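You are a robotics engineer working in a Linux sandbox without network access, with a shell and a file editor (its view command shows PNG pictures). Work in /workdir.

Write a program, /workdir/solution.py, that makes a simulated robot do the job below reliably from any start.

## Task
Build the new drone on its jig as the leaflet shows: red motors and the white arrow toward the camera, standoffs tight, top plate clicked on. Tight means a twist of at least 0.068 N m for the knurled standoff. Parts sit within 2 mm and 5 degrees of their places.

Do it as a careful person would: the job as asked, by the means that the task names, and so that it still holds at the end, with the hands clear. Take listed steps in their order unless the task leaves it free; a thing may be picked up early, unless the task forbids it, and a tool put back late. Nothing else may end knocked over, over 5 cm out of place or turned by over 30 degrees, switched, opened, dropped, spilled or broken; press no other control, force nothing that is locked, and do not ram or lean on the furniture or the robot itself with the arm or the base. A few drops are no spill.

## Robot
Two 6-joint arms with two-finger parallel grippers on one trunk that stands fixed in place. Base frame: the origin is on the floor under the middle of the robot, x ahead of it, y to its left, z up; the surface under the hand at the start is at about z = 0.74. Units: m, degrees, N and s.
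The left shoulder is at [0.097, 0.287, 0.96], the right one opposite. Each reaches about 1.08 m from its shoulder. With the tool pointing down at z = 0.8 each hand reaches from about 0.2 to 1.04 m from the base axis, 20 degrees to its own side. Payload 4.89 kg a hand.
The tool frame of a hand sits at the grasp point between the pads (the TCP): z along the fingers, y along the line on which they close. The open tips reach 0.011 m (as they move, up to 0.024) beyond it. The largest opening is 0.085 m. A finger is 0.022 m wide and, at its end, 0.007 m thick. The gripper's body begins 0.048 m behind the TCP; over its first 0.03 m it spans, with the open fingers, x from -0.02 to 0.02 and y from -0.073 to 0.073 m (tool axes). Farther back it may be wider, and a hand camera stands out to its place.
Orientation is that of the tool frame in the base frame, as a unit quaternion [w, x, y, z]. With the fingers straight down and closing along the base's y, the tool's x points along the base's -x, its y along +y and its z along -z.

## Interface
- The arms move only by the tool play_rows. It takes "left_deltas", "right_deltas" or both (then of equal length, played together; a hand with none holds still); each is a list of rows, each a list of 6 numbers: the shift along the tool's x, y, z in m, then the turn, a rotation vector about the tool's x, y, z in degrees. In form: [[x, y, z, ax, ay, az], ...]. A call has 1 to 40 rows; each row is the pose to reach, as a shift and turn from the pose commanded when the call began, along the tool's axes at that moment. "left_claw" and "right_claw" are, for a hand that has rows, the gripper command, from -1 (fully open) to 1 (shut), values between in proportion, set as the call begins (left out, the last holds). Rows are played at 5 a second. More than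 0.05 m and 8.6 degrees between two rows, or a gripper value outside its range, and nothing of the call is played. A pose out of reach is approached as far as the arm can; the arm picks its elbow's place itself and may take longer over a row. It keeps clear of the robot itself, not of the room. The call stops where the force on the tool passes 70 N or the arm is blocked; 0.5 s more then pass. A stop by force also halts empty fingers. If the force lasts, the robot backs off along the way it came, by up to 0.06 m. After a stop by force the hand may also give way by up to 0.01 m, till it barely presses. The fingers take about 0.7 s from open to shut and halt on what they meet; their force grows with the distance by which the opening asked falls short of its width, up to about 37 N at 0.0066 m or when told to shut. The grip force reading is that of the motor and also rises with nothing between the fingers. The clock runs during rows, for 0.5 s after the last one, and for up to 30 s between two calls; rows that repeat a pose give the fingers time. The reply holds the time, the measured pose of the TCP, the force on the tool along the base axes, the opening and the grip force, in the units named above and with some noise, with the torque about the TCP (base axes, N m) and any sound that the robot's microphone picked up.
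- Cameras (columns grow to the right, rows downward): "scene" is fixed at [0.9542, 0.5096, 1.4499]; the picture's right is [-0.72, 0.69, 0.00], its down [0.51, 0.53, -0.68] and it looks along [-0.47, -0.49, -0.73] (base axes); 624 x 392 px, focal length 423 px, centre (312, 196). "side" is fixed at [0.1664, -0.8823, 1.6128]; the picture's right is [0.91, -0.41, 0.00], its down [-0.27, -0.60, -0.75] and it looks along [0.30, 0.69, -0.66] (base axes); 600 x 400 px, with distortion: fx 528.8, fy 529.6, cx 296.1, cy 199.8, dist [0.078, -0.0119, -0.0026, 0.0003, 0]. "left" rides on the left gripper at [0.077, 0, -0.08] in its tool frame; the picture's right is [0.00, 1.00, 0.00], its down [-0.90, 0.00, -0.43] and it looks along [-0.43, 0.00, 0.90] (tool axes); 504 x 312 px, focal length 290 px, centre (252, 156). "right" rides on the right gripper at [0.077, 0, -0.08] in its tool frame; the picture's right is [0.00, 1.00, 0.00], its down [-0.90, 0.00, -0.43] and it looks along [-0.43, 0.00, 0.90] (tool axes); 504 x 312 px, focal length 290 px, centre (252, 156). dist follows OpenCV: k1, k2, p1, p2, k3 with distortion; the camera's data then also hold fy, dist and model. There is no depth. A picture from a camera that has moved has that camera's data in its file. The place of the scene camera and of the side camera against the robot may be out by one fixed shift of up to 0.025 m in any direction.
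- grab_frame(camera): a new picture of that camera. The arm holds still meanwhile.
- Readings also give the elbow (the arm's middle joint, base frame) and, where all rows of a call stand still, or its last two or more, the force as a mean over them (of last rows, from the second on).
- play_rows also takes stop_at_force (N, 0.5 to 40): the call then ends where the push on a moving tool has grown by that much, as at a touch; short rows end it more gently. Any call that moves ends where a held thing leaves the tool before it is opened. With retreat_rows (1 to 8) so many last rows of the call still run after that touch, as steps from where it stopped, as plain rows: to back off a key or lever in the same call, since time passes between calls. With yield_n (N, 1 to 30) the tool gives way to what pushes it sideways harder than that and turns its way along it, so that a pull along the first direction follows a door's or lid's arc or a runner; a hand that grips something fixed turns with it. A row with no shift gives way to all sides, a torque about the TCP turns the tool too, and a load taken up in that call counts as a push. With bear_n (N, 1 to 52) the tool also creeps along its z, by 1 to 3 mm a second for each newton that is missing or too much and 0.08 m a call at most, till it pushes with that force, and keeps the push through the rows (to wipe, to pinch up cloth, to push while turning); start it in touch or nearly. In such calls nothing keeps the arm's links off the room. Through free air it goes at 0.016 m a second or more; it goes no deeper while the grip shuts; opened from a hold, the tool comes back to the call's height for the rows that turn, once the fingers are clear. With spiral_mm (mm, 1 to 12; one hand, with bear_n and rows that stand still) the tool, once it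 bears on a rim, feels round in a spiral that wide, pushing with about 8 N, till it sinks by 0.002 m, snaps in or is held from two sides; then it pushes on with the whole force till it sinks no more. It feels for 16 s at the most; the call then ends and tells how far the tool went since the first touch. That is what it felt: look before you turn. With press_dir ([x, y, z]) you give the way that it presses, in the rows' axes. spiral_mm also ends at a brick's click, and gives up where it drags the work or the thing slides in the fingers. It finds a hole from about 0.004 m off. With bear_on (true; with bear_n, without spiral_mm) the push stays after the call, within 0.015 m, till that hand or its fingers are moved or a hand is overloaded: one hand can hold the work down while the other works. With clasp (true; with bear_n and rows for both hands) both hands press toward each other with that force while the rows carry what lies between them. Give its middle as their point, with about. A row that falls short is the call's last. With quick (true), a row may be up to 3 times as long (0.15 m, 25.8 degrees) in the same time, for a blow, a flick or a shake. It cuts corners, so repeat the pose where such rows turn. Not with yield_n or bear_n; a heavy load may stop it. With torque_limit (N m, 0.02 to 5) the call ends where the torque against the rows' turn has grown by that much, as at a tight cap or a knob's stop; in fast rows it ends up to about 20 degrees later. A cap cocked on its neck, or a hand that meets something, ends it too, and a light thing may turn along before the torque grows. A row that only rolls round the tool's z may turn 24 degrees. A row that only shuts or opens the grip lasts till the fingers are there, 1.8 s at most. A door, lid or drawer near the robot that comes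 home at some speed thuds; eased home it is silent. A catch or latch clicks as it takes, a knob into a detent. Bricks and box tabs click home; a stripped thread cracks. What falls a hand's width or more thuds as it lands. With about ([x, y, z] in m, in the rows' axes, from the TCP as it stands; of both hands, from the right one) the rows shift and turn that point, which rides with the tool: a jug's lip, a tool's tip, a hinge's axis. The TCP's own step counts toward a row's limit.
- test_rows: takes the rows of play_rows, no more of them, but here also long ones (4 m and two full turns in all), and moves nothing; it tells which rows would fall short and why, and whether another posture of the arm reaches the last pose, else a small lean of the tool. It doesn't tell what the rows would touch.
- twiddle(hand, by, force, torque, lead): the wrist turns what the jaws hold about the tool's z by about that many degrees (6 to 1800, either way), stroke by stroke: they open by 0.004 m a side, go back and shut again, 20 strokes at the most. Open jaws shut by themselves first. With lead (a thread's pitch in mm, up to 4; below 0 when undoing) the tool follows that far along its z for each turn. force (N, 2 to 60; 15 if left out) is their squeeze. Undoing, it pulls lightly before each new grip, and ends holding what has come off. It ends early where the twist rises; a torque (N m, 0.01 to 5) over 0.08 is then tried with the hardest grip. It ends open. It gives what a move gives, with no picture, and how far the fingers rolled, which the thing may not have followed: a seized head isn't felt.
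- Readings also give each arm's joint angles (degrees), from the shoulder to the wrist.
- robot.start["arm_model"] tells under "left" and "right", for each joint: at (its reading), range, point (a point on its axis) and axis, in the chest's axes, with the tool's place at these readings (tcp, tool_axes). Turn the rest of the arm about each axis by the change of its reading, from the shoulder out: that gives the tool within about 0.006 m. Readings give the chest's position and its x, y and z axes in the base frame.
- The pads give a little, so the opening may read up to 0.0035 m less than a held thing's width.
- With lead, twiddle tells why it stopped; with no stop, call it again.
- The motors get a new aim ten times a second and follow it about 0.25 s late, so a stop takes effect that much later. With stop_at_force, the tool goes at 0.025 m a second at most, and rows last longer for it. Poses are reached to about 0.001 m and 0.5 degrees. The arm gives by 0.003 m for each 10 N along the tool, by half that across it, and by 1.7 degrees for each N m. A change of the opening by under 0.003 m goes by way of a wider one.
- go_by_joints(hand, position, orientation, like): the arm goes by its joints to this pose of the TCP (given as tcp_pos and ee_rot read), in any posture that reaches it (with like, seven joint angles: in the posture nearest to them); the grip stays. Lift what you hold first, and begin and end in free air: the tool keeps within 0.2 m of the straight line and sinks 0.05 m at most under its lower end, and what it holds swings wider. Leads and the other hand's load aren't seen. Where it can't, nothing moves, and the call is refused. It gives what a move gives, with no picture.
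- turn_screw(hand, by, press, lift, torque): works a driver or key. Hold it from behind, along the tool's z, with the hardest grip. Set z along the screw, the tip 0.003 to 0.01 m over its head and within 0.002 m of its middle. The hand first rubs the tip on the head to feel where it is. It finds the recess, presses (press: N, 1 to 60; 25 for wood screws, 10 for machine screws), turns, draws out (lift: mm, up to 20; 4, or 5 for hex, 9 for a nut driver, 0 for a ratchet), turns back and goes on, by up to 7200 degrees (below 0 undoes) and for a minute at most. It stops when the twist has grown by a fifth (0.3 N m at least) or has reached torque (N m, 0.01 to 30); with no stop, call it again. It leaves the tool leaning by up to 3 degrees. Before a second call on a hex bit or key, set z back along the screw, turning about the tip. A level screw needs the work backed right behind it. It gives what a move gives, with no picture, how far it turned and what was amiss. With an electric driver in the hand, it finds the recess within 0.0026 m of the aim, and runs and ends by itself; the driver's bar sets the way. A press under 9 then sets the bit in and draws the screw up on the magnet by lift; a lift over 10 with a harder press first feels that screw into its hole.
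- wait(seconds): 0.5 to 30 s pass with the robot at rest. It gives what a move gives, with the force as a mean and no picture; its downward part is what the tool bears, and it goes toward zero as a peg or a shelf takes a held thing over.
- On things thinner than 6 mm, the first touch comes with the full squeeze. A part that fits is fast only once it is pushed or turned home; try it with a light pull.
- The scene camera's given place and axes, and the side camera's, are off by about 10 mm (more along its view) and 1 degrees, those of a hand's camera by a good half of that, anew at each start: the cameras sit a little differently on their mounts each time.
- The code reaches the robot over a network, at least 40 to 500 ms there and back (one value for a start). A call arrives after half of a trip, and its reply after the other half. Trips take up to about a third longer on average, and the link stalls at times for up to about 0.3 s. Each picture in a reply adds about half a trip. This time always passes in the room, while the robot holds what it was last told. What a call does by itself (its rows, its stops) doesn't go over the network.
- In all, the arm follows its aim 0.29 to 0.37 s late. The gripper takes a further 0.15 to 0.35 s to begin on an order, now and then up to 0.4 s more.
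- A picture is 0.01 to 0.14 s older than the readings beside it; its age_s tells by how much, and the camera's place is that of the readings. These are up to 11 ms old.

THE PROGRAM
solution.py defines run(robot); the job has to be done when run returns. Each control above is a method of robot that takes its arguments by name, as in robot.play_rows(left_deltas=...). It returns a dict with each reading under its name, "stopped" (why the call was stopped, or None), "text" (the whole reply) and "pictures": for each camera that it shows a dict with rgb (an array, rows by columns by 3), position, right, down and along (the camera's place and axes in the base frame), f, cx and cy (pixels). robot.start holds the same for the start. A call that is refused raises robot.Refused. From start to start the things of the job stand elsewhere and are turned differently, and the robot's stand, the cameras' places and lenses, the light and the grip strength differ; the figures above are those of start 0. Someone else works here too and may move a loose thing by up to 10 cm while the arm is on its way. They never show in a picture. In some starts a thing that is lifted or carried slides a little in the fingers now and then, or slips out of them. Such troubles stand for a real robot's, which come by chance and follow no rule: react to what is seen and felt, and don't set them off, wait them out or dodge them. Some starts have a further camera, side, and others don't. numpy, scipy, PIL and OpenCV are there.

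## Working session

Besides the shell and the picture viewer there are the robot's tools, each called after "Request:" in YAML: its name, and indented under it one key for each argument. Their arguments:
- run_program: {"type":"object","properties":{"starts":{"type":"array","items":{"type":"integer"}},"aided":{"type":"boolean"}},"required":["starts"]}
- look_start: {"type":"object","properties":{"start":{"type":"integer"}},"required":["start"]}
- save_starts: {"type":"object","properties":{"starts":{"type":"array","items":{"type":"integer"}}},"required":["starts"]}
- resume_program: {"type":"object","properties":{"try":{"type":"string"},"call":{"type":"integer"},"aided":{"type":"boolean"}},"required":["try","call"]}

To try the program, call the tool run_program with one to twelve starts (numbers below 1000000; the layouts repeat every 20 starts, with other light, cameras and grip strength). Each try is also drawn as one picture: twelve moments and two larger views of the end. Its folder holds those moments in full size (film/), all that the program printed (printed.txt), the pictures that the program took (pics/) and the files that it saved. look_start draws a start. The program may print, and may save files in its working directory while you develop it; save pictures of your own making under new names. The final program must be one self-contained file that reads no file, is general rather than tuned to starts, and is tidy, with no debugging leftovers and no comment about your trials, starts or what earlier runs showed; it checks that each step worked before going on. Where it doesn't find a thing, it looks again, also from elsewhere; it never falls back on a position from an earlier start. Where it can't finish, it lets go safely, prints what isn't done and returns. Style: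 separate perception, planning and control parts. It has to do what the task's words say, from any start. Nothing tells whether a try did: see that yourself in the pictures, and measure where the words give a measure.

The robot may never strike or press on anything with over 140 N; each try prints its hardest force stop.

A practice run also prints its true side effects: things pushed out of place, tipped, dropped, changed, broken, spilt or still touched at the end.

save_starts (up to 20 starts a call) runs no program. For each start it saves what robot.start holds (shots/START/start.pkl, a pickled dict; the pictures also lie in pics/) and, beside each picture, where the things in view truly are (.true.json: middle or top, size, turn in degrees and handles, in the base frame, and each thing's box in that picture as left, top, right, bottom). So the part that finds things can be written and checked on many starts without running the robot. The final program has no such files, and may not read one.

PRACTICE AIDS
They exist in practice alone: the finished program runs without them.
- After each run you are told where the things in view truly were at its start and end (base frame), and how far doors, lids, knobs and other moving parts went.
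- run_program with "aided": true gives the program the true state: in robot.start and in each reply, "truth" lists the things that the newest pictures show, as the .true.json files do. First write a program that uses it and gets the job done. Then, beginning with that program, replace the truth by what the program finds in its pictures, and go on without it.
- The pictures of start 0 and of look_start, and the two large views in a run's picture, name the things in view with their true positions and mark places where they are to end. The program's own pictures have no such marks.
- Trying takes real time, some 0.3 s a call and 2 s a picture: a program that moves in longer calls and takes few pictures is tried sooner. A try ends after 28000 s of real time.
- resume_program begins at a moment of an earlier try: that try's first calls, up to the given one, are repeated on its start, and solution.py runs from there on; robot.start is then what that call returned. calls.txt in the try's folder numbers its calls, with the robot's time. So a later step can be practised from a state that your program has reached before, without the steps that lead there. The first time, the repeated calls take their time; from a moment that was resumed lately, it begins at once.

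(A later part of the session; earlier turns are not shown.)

```bash
cd /workdir; cat src/b_scene.py src/b_parts.py
```

```text
def lies(thing):
    return thing.shape is STANDOFF and tilt_of(thing.pose) > 45


def end_brightness(pose, end, view, others):
    """How bright the middle of one end of a lying standoff is beside its flank, or None where it is hidden."""
    middle = apply(pose, [(x, y, end) for x in (-1.5, -0.5, 0.5) for y in (-1, 0, 1)])
    flank = apply(pose, [(-4.4, y, z) for y in (-2, 0, 2) for z in range(4, 21, 2)])
    if not view.shows(np.vstack([middle, flank]), others).all():
        return None
    middle, flank = (np.round(view.project(points)).astype(int) for points in (middle, flank))
    return np.median(view.rgb[middle[:, 1], middle[:, 0], 0]) / max(1.0, np.median(view.rgb[flank[:, 1], flank[:, 0], 0]))


class Load(Thing):
    """A part in the fingers, with its pose in the tool's frame.

    One picture says little about depth and lean. These are taken from the moment of gripping,
    and changed only where a later picture shows that the part has slid.
    """

    def __init__(self, shape, pose, view, width):
        super().__init__(shape, pose)
        self.width, self.pivot = width, UP * (tip_reach(width) - 5)
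        self.pin(view.in_hand())
        self.unpinned = self.unpin(self.pose, view.in_hand())

    def pin(self, view):
        firmness = (3, 1, 0.03, 0.05, 0.05, 0.01 if self.shape is STANDOFF else 2)
        self.pose = fit_pose(self.shape, self.pose, [view], (5, 4, 3, 2, 2), firmness=firmness)
        self.score = agreement(self.shape, self.pose, [view])[0]

    def unpin(self, pose, view):
        return fit_pose(self.shape, pose, [view], (5, 4, 3, 2, 2), firmness=(3, 1, 3, 0.3, 3, 0.3))

    def follow(self, view):
        view, before = view.in_hand(), self.score
        now = self.unpin(self.unpinned, view)
        if agreement(self.shape, now, [view])[0] < 0.8 * before:
            starts = [shifted(turned_about(self.unpinned, self.pivot, (0, lean, 0)), (x, 0, z))
                      for x in (-4, 0, 4) for z in (0, 4, 8) for lean in (-16, -8, 0, 8, 16)]
            now = max([now] + [self.unpin(start, view) for start in starts], key=lambda pose: agreement(self.shape, pose, [view])[0])
        slide = now @ inverse(self.unpinned)
        if abs((apply(slide, self.pivot) - self.pivot)[2]) > 1.2 or np.linalg.norm(turn_of(slide)) > 2.5:
            self.pose, self.unpinned = slide @ self.pose, now
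        self.pin(view)


class Scene:
    """What stands where: the jig and its fixed company, the loose parts, and the parts built in."""

    def __init__(self, jig, views):
        self.jig, self.table = jig, jig[2, 3]
        self.fixed = [Thing(JIG, jig)] + find_holders(jig, views) + find_slopes(views, self.table)
        self.loose, self.built, self.last_seen = [], [], {}

    def things(self, *but):
        return [thing for thing in self.fixed + self.loose + self.built if thing not in but]

    def missing(self, shape):
        return KINDS[shape].count - sum(thing.shape is shape for thing in self.loose + self.built)

    def over_the_jig(self, thing):
        return np.abs(apply(inverse(self.jig), thing.middle)[:2]).max() < JIG.blocks[0].half[0]

    def add_found(self, shapes, views):
        """Searches the views for things of these shapes, and keeps as many as are missing."""
        for thing in find_things([KINDS[shape] for shape in shapes], views, self.table, self.fixed + self.built, self.loose + self.built):
            if thing.shape is CAMERA_BOX:
                self.fixed.append(thing)
            elif self.missing(thing.shape) > 0:
                self.loose.append(thing)

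    def measure(self, thing, views):
        """Corrects a loose thing's pose from close views. Returns whether it is there; if not, it is sought in them."""
        others = self.things(thing)
        seen = rated(thing.shape, refine(thing.shape, thing.pose, views, (8, 5, 3, 2, 2, 2), others), views, others)
        self.last_seen[thing.shape] = thing.middle
        if seen.score < 0.6:
            found = find_things([KINDS[thing.shape]], views, self.table, self.fixed + self.built, [t for t in others if t not in self.fixed])
            if seen.score < 0.45 or (found and found[0].score > seen.score + 0.1):
                self.loose.remove(thing)
                self.loose += found[:1]
                return False
        thing.pose = seen.pose
        return True

    def track_frame(self, views):
        """Corrects the pose of the plates that carry the other parts; they have some play in the jig."""
        for plate in self.built:
            if plate.shape in (BOTTOM, CLAMP_PLATE):
                others = self.things(plate)
                pose = fit_pose(plate.shape, plate.pose, views, (3, 2, 2), others, (0.3, 0.3, 0.3, 0.05, 0.05, 0.3))
                score, count = agreement(plate.shape, pose, views, others)
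                if score > 0.5 and count > 100:
                    plate.pose = pose


class Kind:
    """How a sort of thing is told: a coloured patch on it, and the turn after which it looks the same."""

    def __init__(self, shape, count, colour, anchor, areas, period):
        self.shape, self.count, self.colour, self.areas, self.period = shape, count, colour, areas, period
        self.anchor = np.array(anchor, float)

    def turns(self, leaning):
        leans = [(p, r) for p in range(-24, 25, 8) for r in range(-24, 25, 8) if 0 < np.hypot(p, r) < 28] if leaning else [(0, 0)]
        return Rotation.from_euler("ZYX", [(yaw, *lean) for yaw in range(0, self.period, 4) for lean in leans], degrees=True).as_matrix()


KINDS = {kind.shape: kind for kind in (
    Kind(CAMERA_BOX, 0, "orange", (0, 0, 17), (1500, 5000), 90),
    Kind(TOP, 1, "lime", (0, 0, 20), (300, 1500), 180),
    Kind(BOTTOM, 1, "lime", (-56.5, 0, 19), (200, 1300), 360),
    Kind(RED_ARM, 2, "red", (MOTOR, 0, 18), (250, 1500), 360),
    Kind(BLUE_ARM, 2, "blue", (MOTOR, 0, 18), (250, 1500), 360),
    Kind(CLAMP_PLATE, 1, "purple", (0, 0, 3), (1200, 4000), 90),
    Kind(CONTROLLER, 1, "white", (-0.5, 0, 10.6), (85, 260), 360),
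    Kind(STANDOFF, 4, "brass", (0, 0, 12), (35, 450), 360))}


def anchors(kind, views, table):
    """Where the kind's coloured patches are, best first, by crossing the lines of sight of several views."""
    height = table + kind.anchor[2]
    sights = [(view, point, unit(point - view.camera[:3, 3])) for view in views
              for point in spots(view, kind.colour, height, *kind.areas)]
    found = []
    for view, point, ray in sights:
        options = point + np.arange(-7, 40, 1.5)[:, None] * ray / ray[2]
        support = -0.004 * np.abs(options[:, 2] - height)
        for other in views:
            misses = [np.linalg.norm(np.cross(options - p, r), axis=1) for v, p, r in sights if v is other and v is not view]
            if misses:
                support += robust(np.min(misses, axis=0), 5)
        found.append((support.max(), options[support.argmax()]))
    kept = []
    for _, point in sorted(found, key=lambda entry: -entry[0]):
        if all(np.linalg.norm(point - other) > 7 for other in kept):
            kept.append(point)
    return kept


def best_views(point, views, count=3):
    """The views that show the point nearest and most centrally."""
    def rank(view):
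        return np.linalg.norm(point - view.camera[:3, 3]) * (1 + np.abs(view.project(point) - view.centre).max() / 400)
    return sorted((view for view in views if view.shows(point[None], border=8)[0]), key=rank)[:count]


def likely_poses(kind, turns, anchor, views, table):
    """The best two of the poses that put the kind's patch at the anchor, by a quick look at the top edges."""
    places = anchor - turns @ kind.anchor
    rims = kind.shape.rows[kind.shape.rows[:, 5] > 0.5]
    rims = rims[::max(1, len(rims) // 90)]
    points = (rims[:, :3] + rims[:, 6:9] * rims[:, 9:10]) @ turns.transpose(0, 2, 1) + places[:, None]
    tangents = np.cross(UP, rims[:, 6:9]) @ turns.transpose(0, 2, 1)
    total, seen = np.zeros(len(turns)), np.zeros(len(turns))
    for view in views:
        pixels = view.project(points)
        along = view.project(points + tangents) - pixels
        sector = np.round(np.arctan2(-along[..., 0], along[..., 1]) * 8 / np.pi).astype(int) % 8
        inside = ((pixels > 0) & (pixels < view.size - 1)).all(-1)
        column, row = np.moveaxis(np.round(np.where(inside[..., None], pixels, 0)).astype(int), -1, 0)
        total += (view.edge_maps[sector, row, column] * inside).sum(1) / 255
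        seen += inside.sum(1)
    scores = total / (seen + 20) - 0.02 * np.maximum(table - 3 - points[..., 2].min(1), 0)
    poses = []
    for index in np.argsort(-scores)[:60]:
        pose = frame(places[index])
        pose[:3, :3] = turns[index]
        if scores[index] > 0.3 and len(poses) < 2 and all(gap(pose, other)[1] > 13 for other in poses):
            poses.append(pose)
    return poses


def first_guesses(kind, anchor, views, table, fixed):
    """Poses worth trying for a patch: level ones first, then leaning or lying ones."""
    if kind.shape is STANDOFF:
        ground = np.r_[anchor[:2], support_height(anchor, fixed, table)]
        yield frame(ground)
        lying = [frame(ground + UP * 5, yaw, 90) @ frame(-kind.anchor) for yaw in range(0, 180, 15)]
        yield max(lying, key=lambda pose: agreement(STANDOFF, pose, views)[0])
    else:
        for leaning in (False, True):
            yield from likely_poses(kind, kind.turns(leaning), anchor, views, table)


def refine(shape, pose, views, reaches, others=()):
    """fit_pose for a part at rest. A standoff is too small to show a lean."""
    if shape is STANDOFF:
        return fit_pose(shape, pose, views, reaches, others, (9, 9, 0.1, 0.01, 0.01, 15 if tilt_of(pose) > 45 else 0.01))
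    return fit_pose(shape, pose, views, reaches, others, (9, 9, 4, 5, 5, 9))


def brass_share(pose, views):
    """How much of a standoff's length at this pose has its colour."""
    axis = apply(pose, [(0, 0, z) for z in range(3, 22, 2)])
    shown = [(view, np.round(view.project(axis[view.shows(axis)])).astype(int)) for view in views]
    return np.concatenate([colour_mask(view, "brass")[p[:, 1], p[:, 0]] for view, p in shown] + [[0]]).mean()


def rated(shape, pose, views, others):
    """The thing at this pose, with a score for how well the views bear it out."""
    thing = Thing(shape, pose)
    thing.score, count = agreement(shape, pose, views, others)
    thing.score *= min(1, count / 30, brass_share(pose, views) / 0.6 if shape is STANDOFF else 1)
    return thing


def thing_at(kind, anchor, views, table, fixed):
    """The thing of this kind that best explains an anchor, or None."""
    views, best = best_views(anchor, views), None
    for pose in first_guesses(kind, anchor, views, table, fixed) if views else ():
        thing = rated(kind.shape, refine(kind.shape, pose, views, (5, 3, 2, 2), fixed), views, fixed)
        if thing.score > 0.4:
            thing = rated(kind.shape, refine(kind.shape, thing.pose, views, (3, 2, 2), fixed), views, fixed)
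        resting = -8 < apply(thing.pose, kind.shape.skin)[:, 2].min() - table < 32
        if resting and np.linalg.norm((apply(thing.pose, kind.anchor) - anchor) * (1, 1, 0.5)) < 16:
            best = thing if thing.score > (best.score if best else 0.45) else best
        if best and best.score > 0.76:
            break
    return best


def find_things(kinds, views, table, fixed, known):
    """Things of these kinds other than the fixed and the known ones, the clearest first."""
    def unclaimed(point, things):
        return all(thing.distance(point) > 3 for thing in things)

    found, kept = [], []
    for kind in kinds:
        for anchor in anchors(kind, views, table):
            solid = [thing for thing in fixed if kind.shape is not STANDOFF or thing.shape.name == "leaflet"]
            if all(thing.distance(anchor) > 1 for thing in solid) and unclaimed(anchor, known + [t for t in found if t.score > 0.6]):
                found += filter(None, [thing_at(kind, anchor, views, table, fixed)])
    for thing in sorted(found, key=lambda t: -t.score + 0.3 * (t.shape is STANDOFF)):
        if unclaimed(apply(thing.pose, KINDS[thing.shape].anchor), kept):
            kept.append(thing)
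    return kept
```

```bash
cd /workdir; cat dev/x_harness.py dev/x_job.py dev/sm.sh dev/fin.py dev/off.py dev/build.py; cat src/b_fit.py
```

```text
import pickle, json, time, os, glob, traceback
np.set_printoptions(suppress=True, linewidth=200)
def ps(T): return str(np.round(T[:3,3],2))+str(np.round(Rotation.from_matrix(T[:3,:3]).as_euler('ZYX',degrees=True),2))
LOG=open('log.txt','w')
def log(*a): print(*a,file=LOG,flush=True)
class Logged:
    def __init__(s,robot,n=0): s.robot,s.start,s.Refused,s.n,s.views=robot,robot.start,robot.Refused,n,[]
    def __getattr__(s,name):
        def f(**a):
            try: r=getattr(s.robot,name)(**a)
            except s.Refused as e: log('REFUSED',name,e); raise
            s.n+=1
            side=a.get('hand') or a.get('camera') or ('left' if 'left_deltas' in a else 'right')
            if name=='grab_frame' or 'time' not in r: log('  #%d'%s.n,name,side); return r
            o={k.replace(side+'_',''):(round(v,2) if isinstance(v,float) else v) for k,v in a.items() if 'deltas' not in k and k!='hand'}
            first=r['text'].split('time:')[0].strip().replace('\n',' | ')
            extra=[l for l in r['text'].split('\n') if 'sound' in l.lower() or 'heard' in l.lower()]
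            log('  #%d %.0fs'%(s.n,r['time']),side[0],name if name!='play_rows' else 'rows%d'%len(a[side+'_deltas']),o or '',np.round(np.array(r[side+'_tcp_pos'])*1000,1),'F',r[side+'_ft_force'],'w%.1f'%(r[side+'_width']*1000),'g%.0f'%r[side+'_gripper_force'],(r['stopped'] or '').replace('the force on the tool changed by as much as was asked; the commanded pose now lies on the row\'s line, as far along as the tool got','TOUCH').replace(' hand)',')'),first[:400],*extra,r.get('fingers rolled',''))
            return r
        return f
class _P(pickle.Pickler):
    def persistent_id(s,o):
        if isinstance(o,Logged): return 'ROBOT'
        return _G.get(id(o)) if isinstance(o,(type,Shape,Grip)) else None
class _U(pickle.Unpickler):
    def persistent_load(s,n): return eval(n)
_G={id(v):k for k,v in list(globals().items()) if isinstance(v,Shape) or (isinstance(v,type) and v.__module__==Shape.__module__)}
_G.update({id(g):'GRIPS[%s][%d]'%(_G[id(sh)],k) for sh in GRIPS for k,g in enumerate(GRIPS[sh])})
View.__getstate__=lambda s:{k:v for k,v in s.__dict__.items() if k not in('slopes','edge_maps','fingers')}|{'w':s.fingers.blocks[0].pose[1,3]}
def _set(s,d):
    s.__dict__.update(d); s.fingers=finger_shape(round(-2*(d['w']+3.75)))
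    smooth=cv2.GaussianBlur(s.rgb.astype(np.float32),(0,0),0.6); s.slopes=[cv2.Scharr(smooth,cv2.CV_32F,*o)/32 for o in((1,0),(0,1))]
View.__setstate__=_set
def dump(o,fn):
    with open(fn,'wb') as f: _P(f).dump(o)
def load(fn):
    with open(fn,'rb') as f: return _U(f).load()
def checkpoint(job,tag):
    r=job.link.readings; job.link.readings={k:v for k,v in r.items() if k!='pictures'}
    dump(job,'ck_%d_%.1f.pkl'%(ROBOT.n,r['time'])); job.link.readings=r; log('CHECKPOINT',ROBOT.n,tag)
def begin(robot):
    """None for a fresh start, else the saved job."""
    global ROBOT
    ROBOT=Logged(robot)
    if robot.start['time']<1: return None
    start=os.getcwd().split('_start')[-1]
    def miss(f):
        r=load(f).link.readings
        return max(np.abs(np.subtract(r[k],robot.start[k])).max() for k in('left_tcp_pos','right_tcp_pos'))
    fs=[f for f in glob.glob(f'/workdir/runs/*_start{start}/ck_*.pkl') if abs(float(f[:-4].split('_')[-1])/robot.start['time']-1)<0.15]
    c=sorted((miss(f)>0.0006,round(abs(float(f[:-4].split('_')[-1])-robot.start['time'])/5),-os.path.getmtime(f),f) for f in fs)
    f=c[0][-1]; log('match',miss(f),robot.start['time'])
    job=load(f); ROBOT.n=int(f.split('_')[-2]); job.link.readings=robot.start; log('RESUMED',f); return job
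_view=Hand.view
def _saved_view(s,*a,**k):
    v=_view(s,*a,**k); os.makedirs('v',exist_ok=True); dump(v,'v/%03d.pkl'%ROBOT.n); return v
Hand.view=_saved_view
def _wrap(cls,name,after=None,before=None):
    f=getattr(cls,name)
    def g(s,*a,**k):
        c=before(s,*a,**k) if before else None
        r=f(s,*a,**k)
        if after: after(s,r,c,*a,**k)
        return r
    setattr(cls,name,g)
def _rel(T): return ps(inverse(JOB.scene.jig)@T)
def _tip(L,p): return np.round(np.r_[apply(p@inverse(L.first),L.pivot)-L.pivot,turn_of(p@inverse(L.first))],1)
_wrap(Scene,'measure',lambda s,r,c,t,V:log('measure',t.shape.name,c,'->',r,_rel(t.pose),[round(agreement(t.shape,t.pose,[v],s.things(t))[0],2) for v in V]),lambda s,t,V:_rel(t.pose))
_wrap(Scene,'track_frame',lambda s,r,c,V:log('frame',*[_rel(t.pose) for t in s.built if t.shape in(BOTTOM,CLAMP_PLATE)]))
_wrap(Scene,'add_found',lambda s,r,c,sh,V:[log('found',t.shape.name,_rel(t.pose),'%.2f'%t.score) for t in s.loose[c:]],lambda s,sh,V:len(s.loose))
def _li(s,r,c,shape,pose,view,w): s.first=pose; log('load',shape.name,ps(pose),'pin',_tip(s,s.pose),'%.2f'%s.score,'free',_tip(s,s.unpinned))
_wrap(Load,'__init__',_li)
def _lf(s,r,c,view):
    f=s.unpin(s.unpinned,view.in_hand()); log('follow',s.shape.name,'SLID' if c is not s.unpinned else '','pin',_tip(s,s.pose),'%.2f'%s.score,'free',_tip(s,f),'%.2f'%agreement(s.shape,f,[view.in_hand()])[0])
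_wrap(Load,'follow',_lf,lambda s,v:s.unpinned)
_AIM=[None]
def _m(h,r,c,*a,**k):
    if _AIM[0] and h.load: st,g=_AIM[0]; log('   miss',np.round(apply(h.pose@h.load.pose,st.key)-apply(g,st.key),1))
for _n in('settle','feel','press'): _wrap(Hand,_n,_m)
_wrap(Job,'seat',lambda s,r,c,*a:_AIM.__setitem__(0,None),lambda s,h,st,g:(log('SEAT',st.shape.name,_rel(g)),_AIM.__setitem__(0,(st,g))))
_wrap(Job,'recover',None,lambda s:(log('RECOVER'),_AIM.__setitem__(0,None)))
_wrap(Job,'take',None,lambda s,m:log('TAKE',m.hand.side,m.thing.shape.name,_rel(m.thing.pose),'grip',ps(m.grip.pose),'to',m.goal is not None and _rel(m.goal)))
_wrap(Job,'search',None,lambda s,sh:log('SEARCH',sh.name,s.scene.last_seen.get(sh)))
_wrap(Job,'tell_ends',lambda s,r,c,*a:log('ENDS',r))
_wrap(Job,'check',lambda s,r,c,h,st,p:log('CHECK',st.shape.name,r,np.round(st.error(s.scene,p.pose),2)))
_wrap(Hand,'tighten',lambda s,r,c:log('TIGHT',r))
_eb=end_brightness
def end_brightness(*a): r=_eb(*a); log('end',r); return r
_T=Trouble.__init__
def _ti(s,*a): log('TROUBLE',*a); _T(s,*a)
Trouble.__init__=_ti
def print(*a,**k):
    import builtins
    if 'file' in k: builtins.print(*a,**k)
def run(robot):
    global JOB
    JOB=job=begin(robot)
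    try:
        if job is None:
            JOB=job=Job(ROBOT); job.survey(); log('jig',ps(job.scene.jig),[t.shape.name for t in job.scene.fixed],'MISSING',[s.name for s in KINDS if job.scene.missing(s)>0])
            job.link.call('wait',seconds=0.5); checkpoint(job,'survey')
        while len(job.scene.built)<len(STEPS):
            t=time.process_time(); ok=job.carry_out(STEPS[len(job.scene.built)]); log('STEP',len(job.scene.built),ok,'cpu %.0f'%(time.process_time()-t))
            if not ok: break
            job.link.call('wait',seconds=0.5); checkpoint(job,'step')
        if 'extra' in globals(): extra(job)
        job.finish(); log('END',len(job.scene.built))
    except Exception: log(traceback.format_exc()); log('END crash')
#!/bin/bash
# summary of a run: events other than plain success
for d in /workdir/runs/$1_start*; do echo "== $(basename $d) $(grep -E '^  #[0-9]+ [0-9]+s' $d/log.txt | tail -1 | awk '{print $2}') $(grep -E '^END' $d/log.txt | tr '\n' ' ') tight: $(grep ^TIGHT $d/log.txt | awk '{printf "%s ", $2}')"
grep -E '^(TROUBLE|SEARCH|ENDS|Traceback|[A-Za-z]*Error|REFUSED)|SLID|False|MISSING \[.+\]|heard: [^s]' $d/log.txt | cut -c1-${2:-170} | head -${3:-14}; done
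from off import *
r=int(sys.argv[1]); ims=[]
for d in sorted(glob.glob('/workdir/runs/%03d_start*'%r),key=lambda d:int(d.split('start')[-1])):
    s=int(d.split('start')[-1]); L=open(d+'/log.txt').read().split('\n'); job=ck(r,s); n=None; ns=[]
    for l in L:
        if 'grab_frame' in l: n=int(l.split()[0][1:])
        if l.startswith('CHECK flight') or l.startswith('CHECK top'): ns.append(n)
    for v in views(r,s,ns[-2:],job):
        xs=np.arange(-100,100,0.8); P=apply(job.scene.jig,np.stack(np.broadcast_arrays(xs[None,:],-xs[:,None],45+0*xs),-1))
        im=cv2.remap(v.rgb,v.project(P).astype(np.float32),None,cv2.INTER_LINEAR); cv2.putText(im,str(s),(5,20),0,.7,(255,255,0),2); ims.append(im)
grid(ims,int(sys.argv[2]) if len(sys.argv)>2 else 4)
import sys,glob,pickle,json,time
sys.path.insert(0,'/workdir/dev')
import build
exec(build.source())
from u import grid
np.set_printoptions(suppress=True,linewidth=200)
def ps(T): return str(np.round(T[:3,3],2))+str(np.round(Rotation.from_matrix(T[:3,:3]).as_euler('ZYX',degrees=True),2))
def truth(i): return json.load(open(f'/workdir/shots/{i%20}/pics/000_scene.true.json'))['things']
def survey(i):
    f=sorted(glob.glob(f'/workdir/runs/*_start{i}/survey.pkl'))
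    if not f: return None
    _,J,out=pickle.load(open(f[-1],'rb')); m={'left':Mount(),'right':Mount()}; V=[]
    for side,tag,rgb,tool,T,w in out:
        v=View(dict(rgb=rgb,f=289.5,cx=252.,cy=156.),tool,m[side],w); v.tag,v.side=tag,side; V.append(v)
    return frame(J),m,V
def overlay(items,v,s=3,pad=12,crop=True):
    im=cv2.resize((255*(v.rgb/255.)**0.8).astype('uint8'),None,fx=s,fy=s,interpolation=cv2.INTER_CUBIC); P=[]
    for shape,pose in items:
        i,w,px,n,t=visible_edges(shape,pose,v); P.append(px)
        for q in px: cv2.circle(im,tuple(np.round(((q+.5)*s-.5)*16).astype(int)),12,(255,0,255),-1,cv2.LINE_AA,4)
    if not crop: return im
    px=np.vstack(P)
    if not len(px): return im[:10,:10]
    a=(np.maximum(px.min(0)-pad,0)*s).astype(int); b=((px.max(0)+pad)*s).astype(int)
    return im[a[1]:b[1],a[0]:b[0]]
def calibrated(i):
    J,m,V=survey(i); k,mp=pickle.load(open('/workdir/dev/cal.pkl','rb'))[i]
    for s in m: m[s].pose=mp[s]
    for s in m: balance_colours(k,[v for v in V if v.side==s and v.tag=='cal'])
    return k,V
HAVE=[i for i in range(20) if glob.glob(f'/workdir/runs/*_start{i}/survey.pkl')]
def crop(v,p,r=45,s=2):
    c=v.project(np.array(p,float)); return cv2.resize(cv2.getRectSubPix(np.ascontiguousarray(v.rgb),(2*r,2*r),tuple(map(float,c))),None,fx=s,fy=s,interpolation=cv2.INTER_CUBIC)
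import os
_cwd=os.getcwd(); os.chdir('/tmp'); exec(open('/workdir/dev/x_harness.py').read()); os.chdir(_cwd); ROBOT=None
def rundir(r,s=None): return glob.glob('/workdir/runs/%03d_start%s'%(r,'*' if s is None else s))[0]
def ck(r,s,n=None):
    fs=sorted(glob.glob(rundir(r,s)+'/ck_%s_*.pkl'%('*' if n is None else n)),key=os.path.getmtime); return load(fs[-1])
def views(r,s,ns=None,job=None):
    """Saved views; with job, they get its calibrated mounts."""
    out=[]
    for f in sorted(glob.glob(rundir(r,s)+'/v/*.pkl'),key=lambda f:int(os.path.basename(f)[:-4])):
        n=int(os.path.basename(f)[:-4])
        if ns is None or n in ns:
            v=load(f); v.n=n; out.append(v)
            v.side=[l for l in open(rundir(r,s)+'/log.txt') if l.startswith('  #%d grab'%n)][0].split()[-1]
            if job: v.mount=job.hands[v.side].mount
    return out
import sys,glob
def source(): return ''.join(open(f).read() for f in sorted(glob.glob('/workdir/src/*.py')))
if __name__=='__main__':
    open('/workdir/solution.py','w').write(source()+''.join('\n\n'+open('/workdir/dev/'+f).read() for f in sys.argv[1:]))


# ======================================================================================
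# Perception
# ======================================================================================
class View:
    """One picture of a hand's camera, with the pose of the tool when it was taken."""

    def __init__(self, picture, tool, mount, width):
        self.rgb, self.tool, self.mount = picture["rgb"], tool, mount
        self.f, self.centre = picture["f"], np.array([picture["cx"], picture["cy"]]) - 0.5
        self.size = np.array(self.rgb.shape[1::-1])
        self.fingers = finger_shape(round(width))
        smooth = cv2.GaussianBlur(self.rgb.astype(np.float32), (0, 0), 0.6)
        self.slopes = [cv2.Scharr(smooth, cv2.CV_32F, *order) / 32 for order in ((1, 0), (0, 1))]

    @property
    def camera(self):
        return self.tool @ self.mount.pose

    @property
    def balanced(self):
        """The picture without the camera's colour cast."""
        return cv2.GaussianBlur(self.rgb.astype(np.float32), (0, 0), 0.6) * np.float32(self.mount.gains)

    def in_hand(self):
        """The same view in the tool's frame, for what the hand holds."""
        view = copy.copy(self)
        view.tool = np.eye(4)
        return view

    def project(self, points):
        p = apply(inverse(self.camera), points)
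        return p[..., :2] / np.maximum(p[..., 2:], 1.0) * self.f + self.centre

    def rays(self, pixels):
        flat = (np.asarray(pixels, float) - self.centre) / self.f
        return np.concatenate([flat, np.ones_like(flat[..., :1])], -1) @ self.camera[:3, :3].T

    def on_level(self, pixels, z):
        rays, eye = self.rays(pixels), self.camera[:3, 3]
        return eye + rays * ((z - eye[2]) / rays[..., 2:])

    def shows(self, points, others=(), border=3):
        """Which points lie in the picture, not behind the fingers or the other things."""
        pixels = self.project(points)
        free = ((pixels > border) & (pixels < self.size - 1 - border)).all(-1)
        for shape, pose, margin in [(self.fingers, self.tool, 0.8)] + [(t.shape, t.pose, 0.0) for t in others]:
            if free.any():
                back = inverse(pose)
                free[free] = ~shape.hides(apply(back, points[free]), apply(back, self.camera[:3, 3]), margin)
        return free

    def edge_maps(self):
        """For eight directions of the normal, how near each pixel is to such an edge (0 to 1)."""
        maps = []
        for angle in np.arange(8) * np.pi / 8:
            c, s = np.float32(np.cos(angle)), np.float32(np.sin(angle))
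            across = np.linalg.norm(self.slopes[0] * c + self.slopes[1] * s, axis=2)
            along = np.linalg.norm(self.slopes[0] * s - self.slopes[1] * c, axis=2)
            strength = np.clip((across - 2 * along - 2) / 10, 0, 1)
            maps.append(cv2.GaussianBlur(cv2.dilate(strength, np.ones((3, 3))), (0, 0), 1.2))
        return (np.array(maps) * 255).astype(np.uint8)

    def nearest_edges(self, pixels, normals, reach):
        """For each pixel, the offset along its normal of the best edge within reach, and its strength."""
        offsets = np.arange(-reach - 0.5, reach + 0.6, 0.5)
        grid = (pixels[:, None] + offsets[None, :, None] * normals[:, None]).astype(np.float32)
        gx, gy = (cv2.remap(s, grid, None, cv2.INTER_CUBIC) for s in self.slopes)
        nx, ny = normals[:, 0, None, None], normals[:, 1, None, None]
        across, along = np.linalg.norm(gx * nx + gy * ny, axis=2), np.linalg.norm(gx * ny - gy * nx, axis=2)
        middle = across[:, 1:-1]
        peak = (middle >= across[:, :-2]) & (middle > across[:, 2:]) & (middle > 1.5 * along[:, 1:-1])
        best = np.argmax(peak * np.sqrt(middle) * np.exp(-(offsets[1:-1] / reach) ** 2), axis=1)
        row = np.arange(len(best))
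        before, at, after = (across[row, best + k] for k in range(3))
        fine = 0.25 * (after - before) / np.maximum(2 * at - before - after, 1e-6)
        return offsets[best + 1] + np.clip(fine, -0.25, 0.25), at * peak[row, best]


class Mount:
    """Where a camera sits on its hand, and the gains that take its colour cast away."""

    def __init__(self):
        self.pose, self.gains = NOMINAL_MOUNT.copy(), np.ones(3)


def visible_edges(shape, pose, view, others=()):
    """The shape's edge samples that the view shows: indices, points, pixels, normals, trust."""
    eye = apply(inverse(pose), view.camera[:3, 3])
    points, tangents, out, shown = shape.edges_from(eye)
    outside = points + 0.15 * np.c_[out[:, :2], np.abs(out[:, 2])]
    shown[shown] = ~shape.hides_own(outside[shown], shape.owner[shown], eye)
    world = apply(pose, points)
    shown[shown] = view.shows(world[shown], others)
    index = np.flatnonzero(shown)
    world, pixels = world[index], view.project(world[index])

    def image_step(vectors):
        return view.project(world + vectors @ pose[:3, :3].T) - pixels

    along = unit(image_step(tangents[index] * 0.1))
    normals = np.c_[along[:, 1], -along[:, 0]]
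    normals *= np.where(dot(normals, image_step(out[index] * 0.1)) < 0, -1, 1)[:, None]
    # The two rims of a thin plate blur into each other when they are a pixel or two apart.
    twin = np.abs(dot(image_step(shape.rows[index, 11:12] * UP), normals))
    side_shows = dot(shape.rows[index, 6:9], eye - points[index]) > 0
    trust = np.where(side_shows & (twin > 0.6) & (twin < 3), 0.25, 1.0)
    return index, world, pixels, normals, trust


def edge_equations(shape, pose, view, reach, others=()):
    """Matches the shape's edges in one view: points, pixels per mm of each, offsets, weights."""
    index, world, pixels, normals, trust = visible_edges(shape, pose, view, others)
    if not len(index):
        return index, world, world, trust, trust
    offsets, strength = view.nearest_edges(pixels, normals, reach)
    camera = view.camera
    p = apply(inverse(camera), world)
    gain = np.c_[normals, -dot(normals, p[:, :2]) / p[:, 2]] * (view.f / p[:, 2:])
    return index, world, gain @ camera[:3, :3].T, offsets, trust * np.clip((strength - 2) / 8, 0, 1)


def pose_rows(world, gain, pivot):
    """How a shift, and a turn about the pivot, move each matched edge in the picture."""
    return np.c_[gain, np.radians(np.cross(world - pivot, gain))]


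def robust(offsets, scale):
    return 1 / (1 + (offsets / scale) ** 2) ** 2


def fit_pose(shape, pose, views, reaches=(5, 4, 3, 2, 2, 2), others=(), firmness=None):
    """Moves the shape till its edges lie on those in the views.

    firmness gives, for the shifts and turns along the base axes, how far (mm, degrees) the
    first pose may be out.
    """
    first = pose
    middle = shape.rows[:, :3].mean(0)
    prior = np.diag(1 / np.square(firmness if firmness is not None else [30, 30, 30, 30, 30, 30], dtype=float))
    for reach in reaches:
        pivot = apply(pose, middle)
        found = [edge_equations(shape, pose, view, reach, others) for view in views]
        world, gain, offsets, weights = (np.concatenate([f[k] for f in found]) for k in range(1, 5))
        rows = pose_rows(world, gain, pivot)
        drift = np.r_[pivot - apply(first, middle), turn_of(pose @ inverse(first))]
        step = np.zeros(6)
        for scale in (reach, reach / 2, reach / 3):
            weighted = rows.T * (weights * robust(offsets - rows @ step, scale))
            step = np.linalg.solve(weighted @ rows + prior + np.eye(6) * 0.02, weighted @ offsets - prior @ drift)
        pose = shifted(turned_about(pose, pivot, step[3:]), step[:3])
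    return pose
```

```bash
cd /workdir; ls runs/017_start14 | head -40; ls runs; cat runs/017_start14/printed.txt | head; grep -n -i "twiddle" runs/017_start14/log.txt | cut -c1-420
```

```text
calls.txt
ck_154_261.8.pkl
ck_228_377.7.pkl
ck_259_426.2.pkl
ck_292_476.7.pkl
ck_326_524.1.pkl
ck_359_685.0.pkl
ck_392_848.4.pkl
ck_437_1277.8.pkl
ck_55_106.1.pkl
ck_597_1912.8.pkl
ck_651_2002.2.pkl
ck_714_2091.8.pkl
ck_87_154.8.pkl
film
film.png
log.txt
pics
printed.txt
solution.py
v
002_start3
003_start3
004_start17
005_start0
005_start1
005_start2
005_start3
006_start0
007_start0
008_start10
008_start11
008_start12
008_start13
008_start14
008_start15
008_start4
008_start5
008_start6
008_start7
008_start8
008_start9
009_start14
010_start0
010_start14
010_start4
011_start0
012_start0
013_start0
014_start0
015_start0
016_start0
017_start14
017_start3
017_start5
017_start8
solution.py:1743: UserWarning: Gimbal lock detected. Setting third angle to zero since it is not possible to uniquely determine all angles.
  c=before(s,*a,**k) if before else None
solution.py:1764: UserWarning: Gimbal lock detected. Setting third angle to zero since it is not possible to uniquely determine all angles.
  _wrap(Job,'take',None,lambda s,m:log('TAKE',m.hand.side,m.thing.shape.name,_rel(m.thing.pose),'grip',ps(m.grip.pose),'to',m.goal is not None and _rel(m.goal)))
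solution.py:1750: UserWarning: Gimbal lock detected. Setting third angle to zero since it is not possible to uniquely determine all angles.
  _wrap(Scene,'measure',lambda s,r,c,t,V:log('measure',t.shape.name,c,'->',r,_rel(t.pose),[round(agreement(t.shape,t.pose,[v],s.things(t))[0],2) for v in V]),lambda s,t,V:_rel(t.pose))
468:  #348 625s l twiddle {'by': 1800, 'force': 15, 'torque': 0.1, 'lead': 0.5} [666.3  70.4 814.7] F [1.1, -0.2, -0.4] w15.9 g0   1110.0
469:  #349 661s l twiddle {'by': 1800, 'force': 15, 'torque': 0.1, 'lead': 0.5} [666.8  71.4 814.6] F [0.0, -0.5, 0.4] w15.9 g0 the twist at the wrist rose to the torque asked for  306.0
470:  #350 674s l twiddle {'by': 1800, 'force': 15, 'torque': 0.1, 'lead': 0.5} [666.8  71.3 814.6] F [0.8, 0.5, 0.0] w15.9 g0 the twist at the wrist rose to the torque asked for  1.0
514:  #381 779s l twiddle {'by': 1800, 'force': 15, 'torque': 0.1, 'lead': 0.5} [625.4  71.2 813.4] F [0.6, -0.2, 0.6] w15.7 g0   1030.0
515:  #382 825s l twiddle {'by': 1800, 'force': 15, 'torque': 0.1, 'lead': 0.5} [625.6  71.2 812.4] F [0.1, -0.5, 0.7] w15.5 g0 the twist at the wrist rose to the torque asked for  409.0
516:  #383 837s l twiddle {'by': 1800, 'force': 15, 'torque': 0.1, 'lead': 0.5} [625.5  71.1 812.3] F [0.8, -0.3, -0.4] w15.5 g0 the twist at the wrist rose to the torque asked for  1.0
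566:  #418 953s r twiddle {'by': 1800, 'force': 15, 'torque': 0.1, 'lead': 0.5} [625.   29.1 813. ] F [-0.8, 0.2, 0.2] w15.7 g0   1060.0
567:  #419 998s r twiddle {'by': 1800, 'force': 15, 'torque': 0.1, 'lead': 0.5} [624.7  29.4 813. ] F [0.0, -0.5, -0.3] w16.1 g0 the twist at the wrist rose to the torque asked for  384.0
568:  #420 1012s r twiddle {'by': 1800, 'force': 15, 'torque': 0.1, 'lead': 0.5} [624.9  29.2 813. ] F [0.5, -0.4, -0.6] w17.1 g0 the twist at the wrist rose to the torque asked for  28.0
569:  #421 1049s r twiddle {'by': 1800, 'force': 15, 'torque': 0.1, 'lead': 0.5} [624.3  29.5 813.3] F [-0.8, 0.0, 0.3] w15.6 g0 the twist at the wrist rose to the torque asked for  162.0
570:  #422 1076s r twiddle {'by': 1800, 'force': 15, 'torque': 0.1, 'lead': 0.5} [624.1  29.2 813. ] F [-0.1, 0.0, -0.5] w15.6 g0 the twist at the wrist rose to the torque asked for  282.0
571:  #423 1105s r twiddle {'by': 1800, 'force': 15, 'torque': 0.1, 'lead': 0.5} [624.4  29.4 812.9] F [0.0, 0.5, 0.9] w15.6 g0 the twist at the wrist rose to the torque asked for  179.0
572:  #424 1144s r twiddle {'by': 1800, 'force': 15, 'torque': 0.1, 'lead': 0.5} [624.3  29.4 812.8] F [-0.4, -0.3, -0.5] w15.6 g0 the twist at the wrist rose to the torque asked for  232.0
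573:  #425 1194s r twiddle {'by': 1800, 'force': 15, 'torque': 0.1, 'lead': 0.5} [624.4  29.4 812.7] F [0.5, -0.5, 0.2] w15.6 g0 the twist at the wrist rose to the torque asked for  452.0
574:  #426 1207s r twiddle {'by': 1800, 'force': 15, 'torque': 0.1, 'lead': 0.5} [624.4  29.2 812.7] F [-0.2, -0.2, 0.8] w15.6 g0 the twist at the wrist rose to the torque asked for  20.0
575:  #427 1254s r twiddle {'by': 1800, 'force': 15, 'torque': 0.1, 'lead': 0.5} [624.2  29.2 812.8] F [-0.3, 0.2, -0.4] w16.0 g0 the twist at the wrist rose to the torque asked for  236.0
576:  #428 1266s r twiddle {'by': 1800, 'force': 15, 'torque': 0.1, 'lead': 0.5} [624.3  29.2 812.8] F [0.1, -0.8, -0.1] w17.0 g0 the twist at the wrist rose to the torque asked for  1.0
764:  #575 1580s l twiddle {'by': 1800, 'force': 15, 'torque': 0.1, 'lead': 0.5} [667.3  28.7 814.7] F [0.7, -0.1, 0.2] w17.0 g0   1030.0
765:  #576 1625s l twiddle {'by': 1800, 'force': 15, 'torque': 0.1, 'lead': 0.5} [666.7  28.9 813.7] F [0.1, 0.2, -0.1] w15.5 g0 the twist at the wrist rose to the torque asked for  409.0
766:  #577 1655s l twiddle {'by': 1800, 'force': 15, 'torque': 0.1, 'lead': 0.5} [666.4  29.1 813.4] F [-0.2, 0.4, 0.7] w15.5 g0 the twist at the wrist rose to the torque asked for  209.0
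767:  #578 1670s l twiddle {'by': 1800, 'force': 15, 'torque': 0.1, 'lead': 0.5} [666.7  28.8 813.4] F [-0.3, -0.4, -0.4] w15.5 g0 the twist at the wrist rose to the torque asked for  49.0
768:  #579 1697s l twiddle {'by': 1800, 'force': 15, 'torque': 0.1, 'lead': 0.5} [666.3  28.6 813.2] F [0.5, 0.3, -0.1] w15.5 g0 the twist at the wrist rose to the torque asked for  142.0
769:  #580 1723s l twiddle {'by': 1800, 'force': 15, 'torque': 0.1, 'lead': 0.5} [666.3  29.  812.7] F [1.0, -0.1, -0.7] w15.5 g0 the twist at the wrist rose to the torque asked for  172.0
770:  #581 1739s l twiddle {'by': 1800, 'force': 15, 'torque': 0.1, 'lead': 0.5} [666.2  29.1 812.6] F [-1.1, 0.2, 0.1] w15.5 g0 the twist at the wrist rose to the torque asked for  56.0
771:  #582 1778s l twiddle {'by': 1800, 'force': 15, 'torque': 0.1, 'lead': 0.5} [667.   29.  811.9] F [-0.4, 0.4, -0.7] w15.5 g0 the twist at the wrist rose to the torque asked for  232.0
772:  #583 1806s l twiddle {'by': 1800, 'force': 15, 'torque': 0.1, 'lead': 0.5} [666.6  28.8 811.9] F [0.0, -0.6, 0.2] w15.5 g0 the twist at the wrist rose to the torque asked for  252.0
773:  #584 1820s l twiddle {'by': 1800, 'force': 15, 'torque': 0.1, 'lead': 0.5} [666.6  28.8 811.9] F [-0.3, -0.6, 0.5] w15.5 g0 the twist at the wrist rose to the torque asked for  29.0
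774:  #585 1835s l twiddle {'by': 1800, 'force': 15, 'torque': 0.1, 'lead': 0.5} [666.9  28.9 811.8] F [-0.1, 0.6, -0.3] w15.5 g0 the twist at the wrist rose to the torque asked for  56.0
775:  #586 1873s l twiddle {'by': 1800, 'force': 15, 'torque': 0.1, 'lead': 0.5} [666.4  29.5 810.8] F [0.8, 0.3, -0.4] w15.5 g0 the twist at the wrist rose to the torque asked for  251.0
776:  #587 1889s l twiddle {'by': 1800, 'force': 15, 'torque': 0.1, 'lead': 0.5} [666.4  29.4 810.9] F [0.5, 0.1, 0.8] w15.5 g0 the twist at the wrist rose to the torque asked for  40.0
777:  #588 1901s l twiddle {'by': 1800, 'force': 15, 'torque': 0.1, 'lead': 0.5} [666.5  29.4 810.9] F [0.0, 0.4, -0.5] w16.7 g0 the twist at the wrist rose to the torque asked for  1.0
```

```bash
cd /workdir; for s in 3 5 8; do echo == $s; grep -n -i "twiddle" runs/017_start$s/log.txt | sed -e 's/{.*}//' | cut -c1-260; done; ls runs/017_start8/ck*; tail -5 runs/017_start8/calls.txt
```

```text
== 3
384:  #283 502s r twiddle  [666.8  21.2 814.5] F [-0.2, -0.2, 0.7] w15.7 g0   1070.0
385:  #284 547s r twiddle  [667.1  21.2 814.7] F [-1.2, 0.1, -0.1] w15.7 g0 the twist at the wrist rose to the torque asked for  380.0
386:  #285 559s r twiddle  [667.1  21.3 814.8] F [0.1, -0.3, -0.1] w15.7 g0 the twist at the wrist rose to the torque asked for  1.0
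430:  #314 669s l twiddle  [624.6  21.1 814.5] F [-0.1, 1.4, 0.2] w15.5 g0   1040.0
431:  #315 715s l twiddle  [623.9  20.5 814. ] F [0.6, 0.4, 0.1] w15.5 g0 the twist at the wrist rose to the torque asked for  406.0
432:  #316 728s l twiddle  [623.8  20.8 814.1] F [-0.2, 0.6, -0.1] w15.5 g0 the twist at the wrist rose to the torque asked for  1.0
474:  #345 834s r twiddle  [625.3 -21.7 813.7] F [0.2, 0.0, 0.6] w15.7 g0   1070.0
475:  #346 889s r twiddle  [625.3 -21.3 813. ] F [0.8, -0.1, 0.0] w15.7 g0 the twist at the wrist rose to the torque asked for  380.0
476:  #347 902s r twiddle  [625.4 -21.  813. ] F [-0.5, -0.1, 0.0] w15.7 g0 the twist at the wrist rose to the torque asked for  1.0
523:  #379 1014s l twiddle  [667.2 -21.1 812.4] F [-0.3, -0.6, -0.1] w15.7 g0   1040.0
524:  #380 1060s l twiddle  [667.5 -21.3 811.5] F [0.2, -1.2, -0.3] w15.7 g0 the twist at the wrist rose to the torque asked for  406.0
525:  #381 1072s l twiddle  [667.6 -21.1 811.5] F [-0.3, 0.3, -0.1] w15.7 g0 the twist at the wrist rose to the torque asked for  0.0
== 5
474:  #357 748s r twiddle  [ 716.8 -128.3  813.1] F [0.3, 0.3, -0.5] w15.5 g0   1080.0
475:  #358 792s r twiddle  [ 716.8 -129.   812.9] F [0.2, -0.4, -0.2] w15.5 g0 the twist at the wrist rose to the torque asked for  362.0
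476:  #359 804s r twiddle  [ 716.9 -128.9  812.9] F [0.1, 0.0, 0.3] w15.5 g0 the twist at the wrist rose to the torque asked for  1.0
520:  #389 915s r twiddle  [ 675.6 -129.   813. ] F [-0.4, 0.4, 0.6] w15.4 g0   1000.0
521:  #390 961s r twiddle  [ 675.9 -128.4  812.3] F [0.3, -0.1, 0.0] w15.4 g0 the twist at the wrist rose to the torque asked for  436.0
522:  #391 973s r twiddle  [ 676.  -128.4  812.3] F [0.2, -0.2, -0.1] w15.4 g0 the twist at the wrist rose to the torque asked for  1.0
565:  #421 1091s l twiddle  [ 673.9 -170.6  813.7] F [-0.8, -0.8, 0.6] w15.3 g0   1130.0
566:  #422 1127s l twiddle  [ 675.  -170.3  812.7] F [-0.3, -0.4, 0.2] w15.3 g0 the twist at the wrist rose to the torque asked for  307.0
567:  #423 1139s l twiddle  [ 674.9 -170.3  812.6] F [0.0, 0.7, 0.3] w17.0 g0 the twist at the wrist rose to the torque asked for  1.0
611:  #453 1256s r twiddle  [ 716.7 -171.4  814.3] F [0.0, -0.1, -0.2] w15.5 g0   1000.0
612:  #454 1303s r twiddle  [ 716.6 -171.1  813.5] F [-0.6, 0.0, 0.1] w15.5 g0 the twist at the wrist rose to the torque asked for  435.0
613:  #455 1315s r twiddle  [ 716.6 -170.8  813.5] F [-0.4, -0.7, 0.0] w15.5 g0 the twist at the wrist rose to the torque asked for  1.0
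== 8
417:  #312 551s l twiddle  [616.6  71.2 812.7] F [-0.1, 0.6, 1.1] w15.6 g0   1110.0
418:  #313 587s l twiddle  [616.6  71.2 812.8] F [0.0, -0.5, 0.1] w16.1 g0 the twist at the wrist rose to the torque asked for  306.0
419:  #314 600s l twiddle  [616.8  71.2 812.8] F [-0.1, -0.5, -0.5] w16.1 g0 the twist at the wrist rose to the torque asked for  1.0
461:  #342 702s r twiddle  [574.8  70.5 813.2] F [0.0, -0.2, 0.2] w15.5 g0   980.0
462:  #343 749s r twiddle  [574.8  70.9 811.5] F [0.1, -0.5, -0.3] w16.9 g0 the twist at the wrist rose to the torque asked for  460.0
463:  #344 762s r twiddle  [574.7  71.2 811.4] F [0.0, -0.4, -0.3] w16.9 g0 the twist at the wrist rose to the torque asked for  1.0
506:  #373 861s r twiddle  [574.2  28.8 812.8] F [0.9, -0.1, 0.4] w15.8 g0   1060.0
507:  #374 906s r twiddle  [574.7  28.9 812.4] F [-0.2, -0.6, 1.3] w15.8 g0 the twist at the wrist rose to the torque asked for  383.0
508:  #375 920s r twiddle  [574.8  28.8 812.3] F [-0.4, 0.7, 0.1] w16.6 g0 the twist at the wrist rose to the torque asked for  28.0
509:  #376 936s r twiddle  [574.8  28.8 812.3] F [-0.2, -1.3, 1.3] w15.6 g0 the twist at the wrist rose to the torque asked for  56.0
510:  #377 973s r twiddle  [574.8  28.9 812. ] F [-0.2, -0.6, 0.3] w15.6 g0 the twist at the wrist rose to the torque asked for  161.0
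511:  #378 989s r twiddle  [574.8  28.9 811.9] F [-1.0, -1.3, 0.3] w15.6 g0 the twist at the wrist rose to the torque asked for  49.0
512:  #379 1005s r twiddle  [574.9  28.9 811.9] F [-0.1, 0.2, -0.8] w15.6 g0 the twist at the wrist rose to the torque asked for  49.0
513:  #380 1021s r twiddle  [575.2  29.1 811.5] F [-0.6, -0.2, 0.3] w15.6 g0 the twist at the wrist rose to the torque asked for  49.0
514:  #381 1048s r twiddle  [574.5  28.9 811.2] F [-0.1, 0.7, -0.3] w15.6 g0 the twist at the wrist rose to the torque asked for  272.0
515:  #382 1062s r twiddle  [574.4  29.1 811.2] F [0.0, 0.1, 0.4] w15.6 g0 the twist at the wrist rose to the torque asked for  28.0
516:  #383 1076s r twiddle  [574.6  29.3 811.1] F [0.1, -0.5, 0.5] w15.6 g0 the twist at the wrist rose to the torque asked for  29.0
517:  #384 1092s r twiddle  [574.4  29.1 811. ] F [0.0, -0.4, -0.7] w15.6 g0 the twist at the wrist rose to the torque asked for  56.0
518:  #385 1104s r twiddle  [574.5  29.1 810.9] F [1.0, -0.3, 0.6] w16.7 g0 the twist at the wrist rose to the torque asked for  1.0
569:  #422 1216s l twiddle  [616.2  29.3 813.6] F [0.8, 0.5, 0.2] w16.1 g0   1030.0
570:  #423 1262s l twiddle  [616.2  28.6 813.4] F [1.2, 0.0, 0.3] w16.9 g0 the twist at the wrist rose to the torque asked for  419.0
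571:  #424 1290s l twiddle  [616.9  28.9 813.5] F [-0.2, 0.4, -0.3] w15.5 g0 the twist at the wrist rose to the torque asked for  172.0
572:  #425 1329s l twiddle  [617.2  28.2 814. ] F [-1.0, 0.2, -0.6] w16.2 g0 the twist at the wrist rose to the torque asked for  222.0
573:  #426 1340s l twiddle  [617.1  28.2 814. ] F [0.0, 0.1, 0.4] w16.9 g0 the twist at the wrist rose to the torque asked for  1.0
runs/017_start8/ck_127_216.4.pkl
runs/017_start8/ck_155_258.8.pkl
runs/017_start8/ck_183_301.4.pkl
runs/017_start8/ck_212_344.8.pkl
runs/017_start8/ck_259_414.0.pkl
runs/017_start8/ck_286_451.3.pkl
runs/017_start8/ck_323_609.6.pkl
runs/017_start8/ck_353_772.8.pkl
runs/017_start8/ck_394_1115.2.pkl
runs/017_start8/ck_435_1351.8.pkl
runs/017_start8/ck_469_1400.5.pkl
runs/017_start8/ck_502_1448.7.pkl
runs/017_start8/ck_57_107.5.pkl
499 1445.3 s grab_frame
500 1446.8 s play_rows
501 1447.0 s grab_frame
502 1448.7 s wait
503 1452.8 s play_rows
```

```bash
cd /workdir; for s in 14 3 5 8; do echo == $s; ls -l --time-style=full-iso runs/017_start$s/ck* | awk '{print $7, $9}' | sort | sed -e 's/runs.*ck_//' | cut -c1-8,19- | tr '\n' ' '; echo; grep ^STEP runs/017_start$s/log.txt | awk '{printf "%s ", $5}'; echo; done; cat src/b_fit.py | head -0; grep -n "moment" -r src | head
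```

```text
== 14
18:25:55 55_106.1.pkl 18:26:54 87_154.8.pkl 18:28:52 154_261.8.pkl 18:31:03 228_377.7.pkl 18:31:49 259_426.2.pkl 18:32:41 292_476.7.pkl 18:33:35 326_524.1.pkl 18:38:18 359_685.0.pkl 18:42:39 392_848.4.pkl 18:55:48 437_1277.8.pkl 19:12:05 597_1912.8.pkl 19:13:54 651_2002.2.pkl 19:16:03 714_2091.8.pkl 
2 5 6 2 2 3 3 3 4 26 10 5 
== 3
18:26:01 55_101.8.pkl 18:27:23 102_167.5.pkl 18:28:16 134_215.8.pkl 18:29:35 179_285.1.pkl 18:30:28 207_327.0.pkl 18:31:13 233_367.4.pkl 18:31:51 263_405.3.pkl 18:36:02 294_570.1.pkl 18:41:05 325_738.7.pkl 18:45:45 356_913.0.pkl 18:50:47 390_1082.8.pkl 18:52:56 419_1142.2.pkl 18:53:51 447_1182.8.pkl 
4 2 4 2 2 3 3 3 3 3 3 4 
== 5
18:26:10 53_123.3.pkl 18:28:46 128_265.0.pkl 18:29:59 161_330.8.pkl 18:31:36 220_431.8.pkl 18:32:23 248_484.0.pkl 18:34:06 305_598.2.pkl 18:35:11 336_650.7.pkl 18:39:49 368_818.7.pkl 18:44:16 400_986.9.pkl 18:48:57 432_1153.5.pkl 18:54:06 464_1329.9.pkl 18:56:25 511_1417.8.pkl 18:57:45 547_1477.2.pkl 
10 3 4 2 5 3 3 3 3 4 6 4 
== 8
18:26:11 57_107.5.pkl 18:28:25 127_216.4.pkl 18:29:11 155_258.8.pkl 18:30:01 183_301.4.pkl 18:30:49 212_344.8.pkl 18:31:57 259_414.0.pkl 18:32:37 286_451.3.pkl 18:36:53 323_609.6.pkl 18:41:29 353_772.8.pkl 18:51:22 394_1115.2.pkl 18:58:33 435_1351.8.pkl 18:59:34 469_1400.5.pkl 19:00:23 502_1448.7.pkl 
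15 2 2 3 4 3 3 4 3 3 4 3 
src/b_scene.py:20:    One picture says little about depth and lean. These are taken from the moment of gripping,
```

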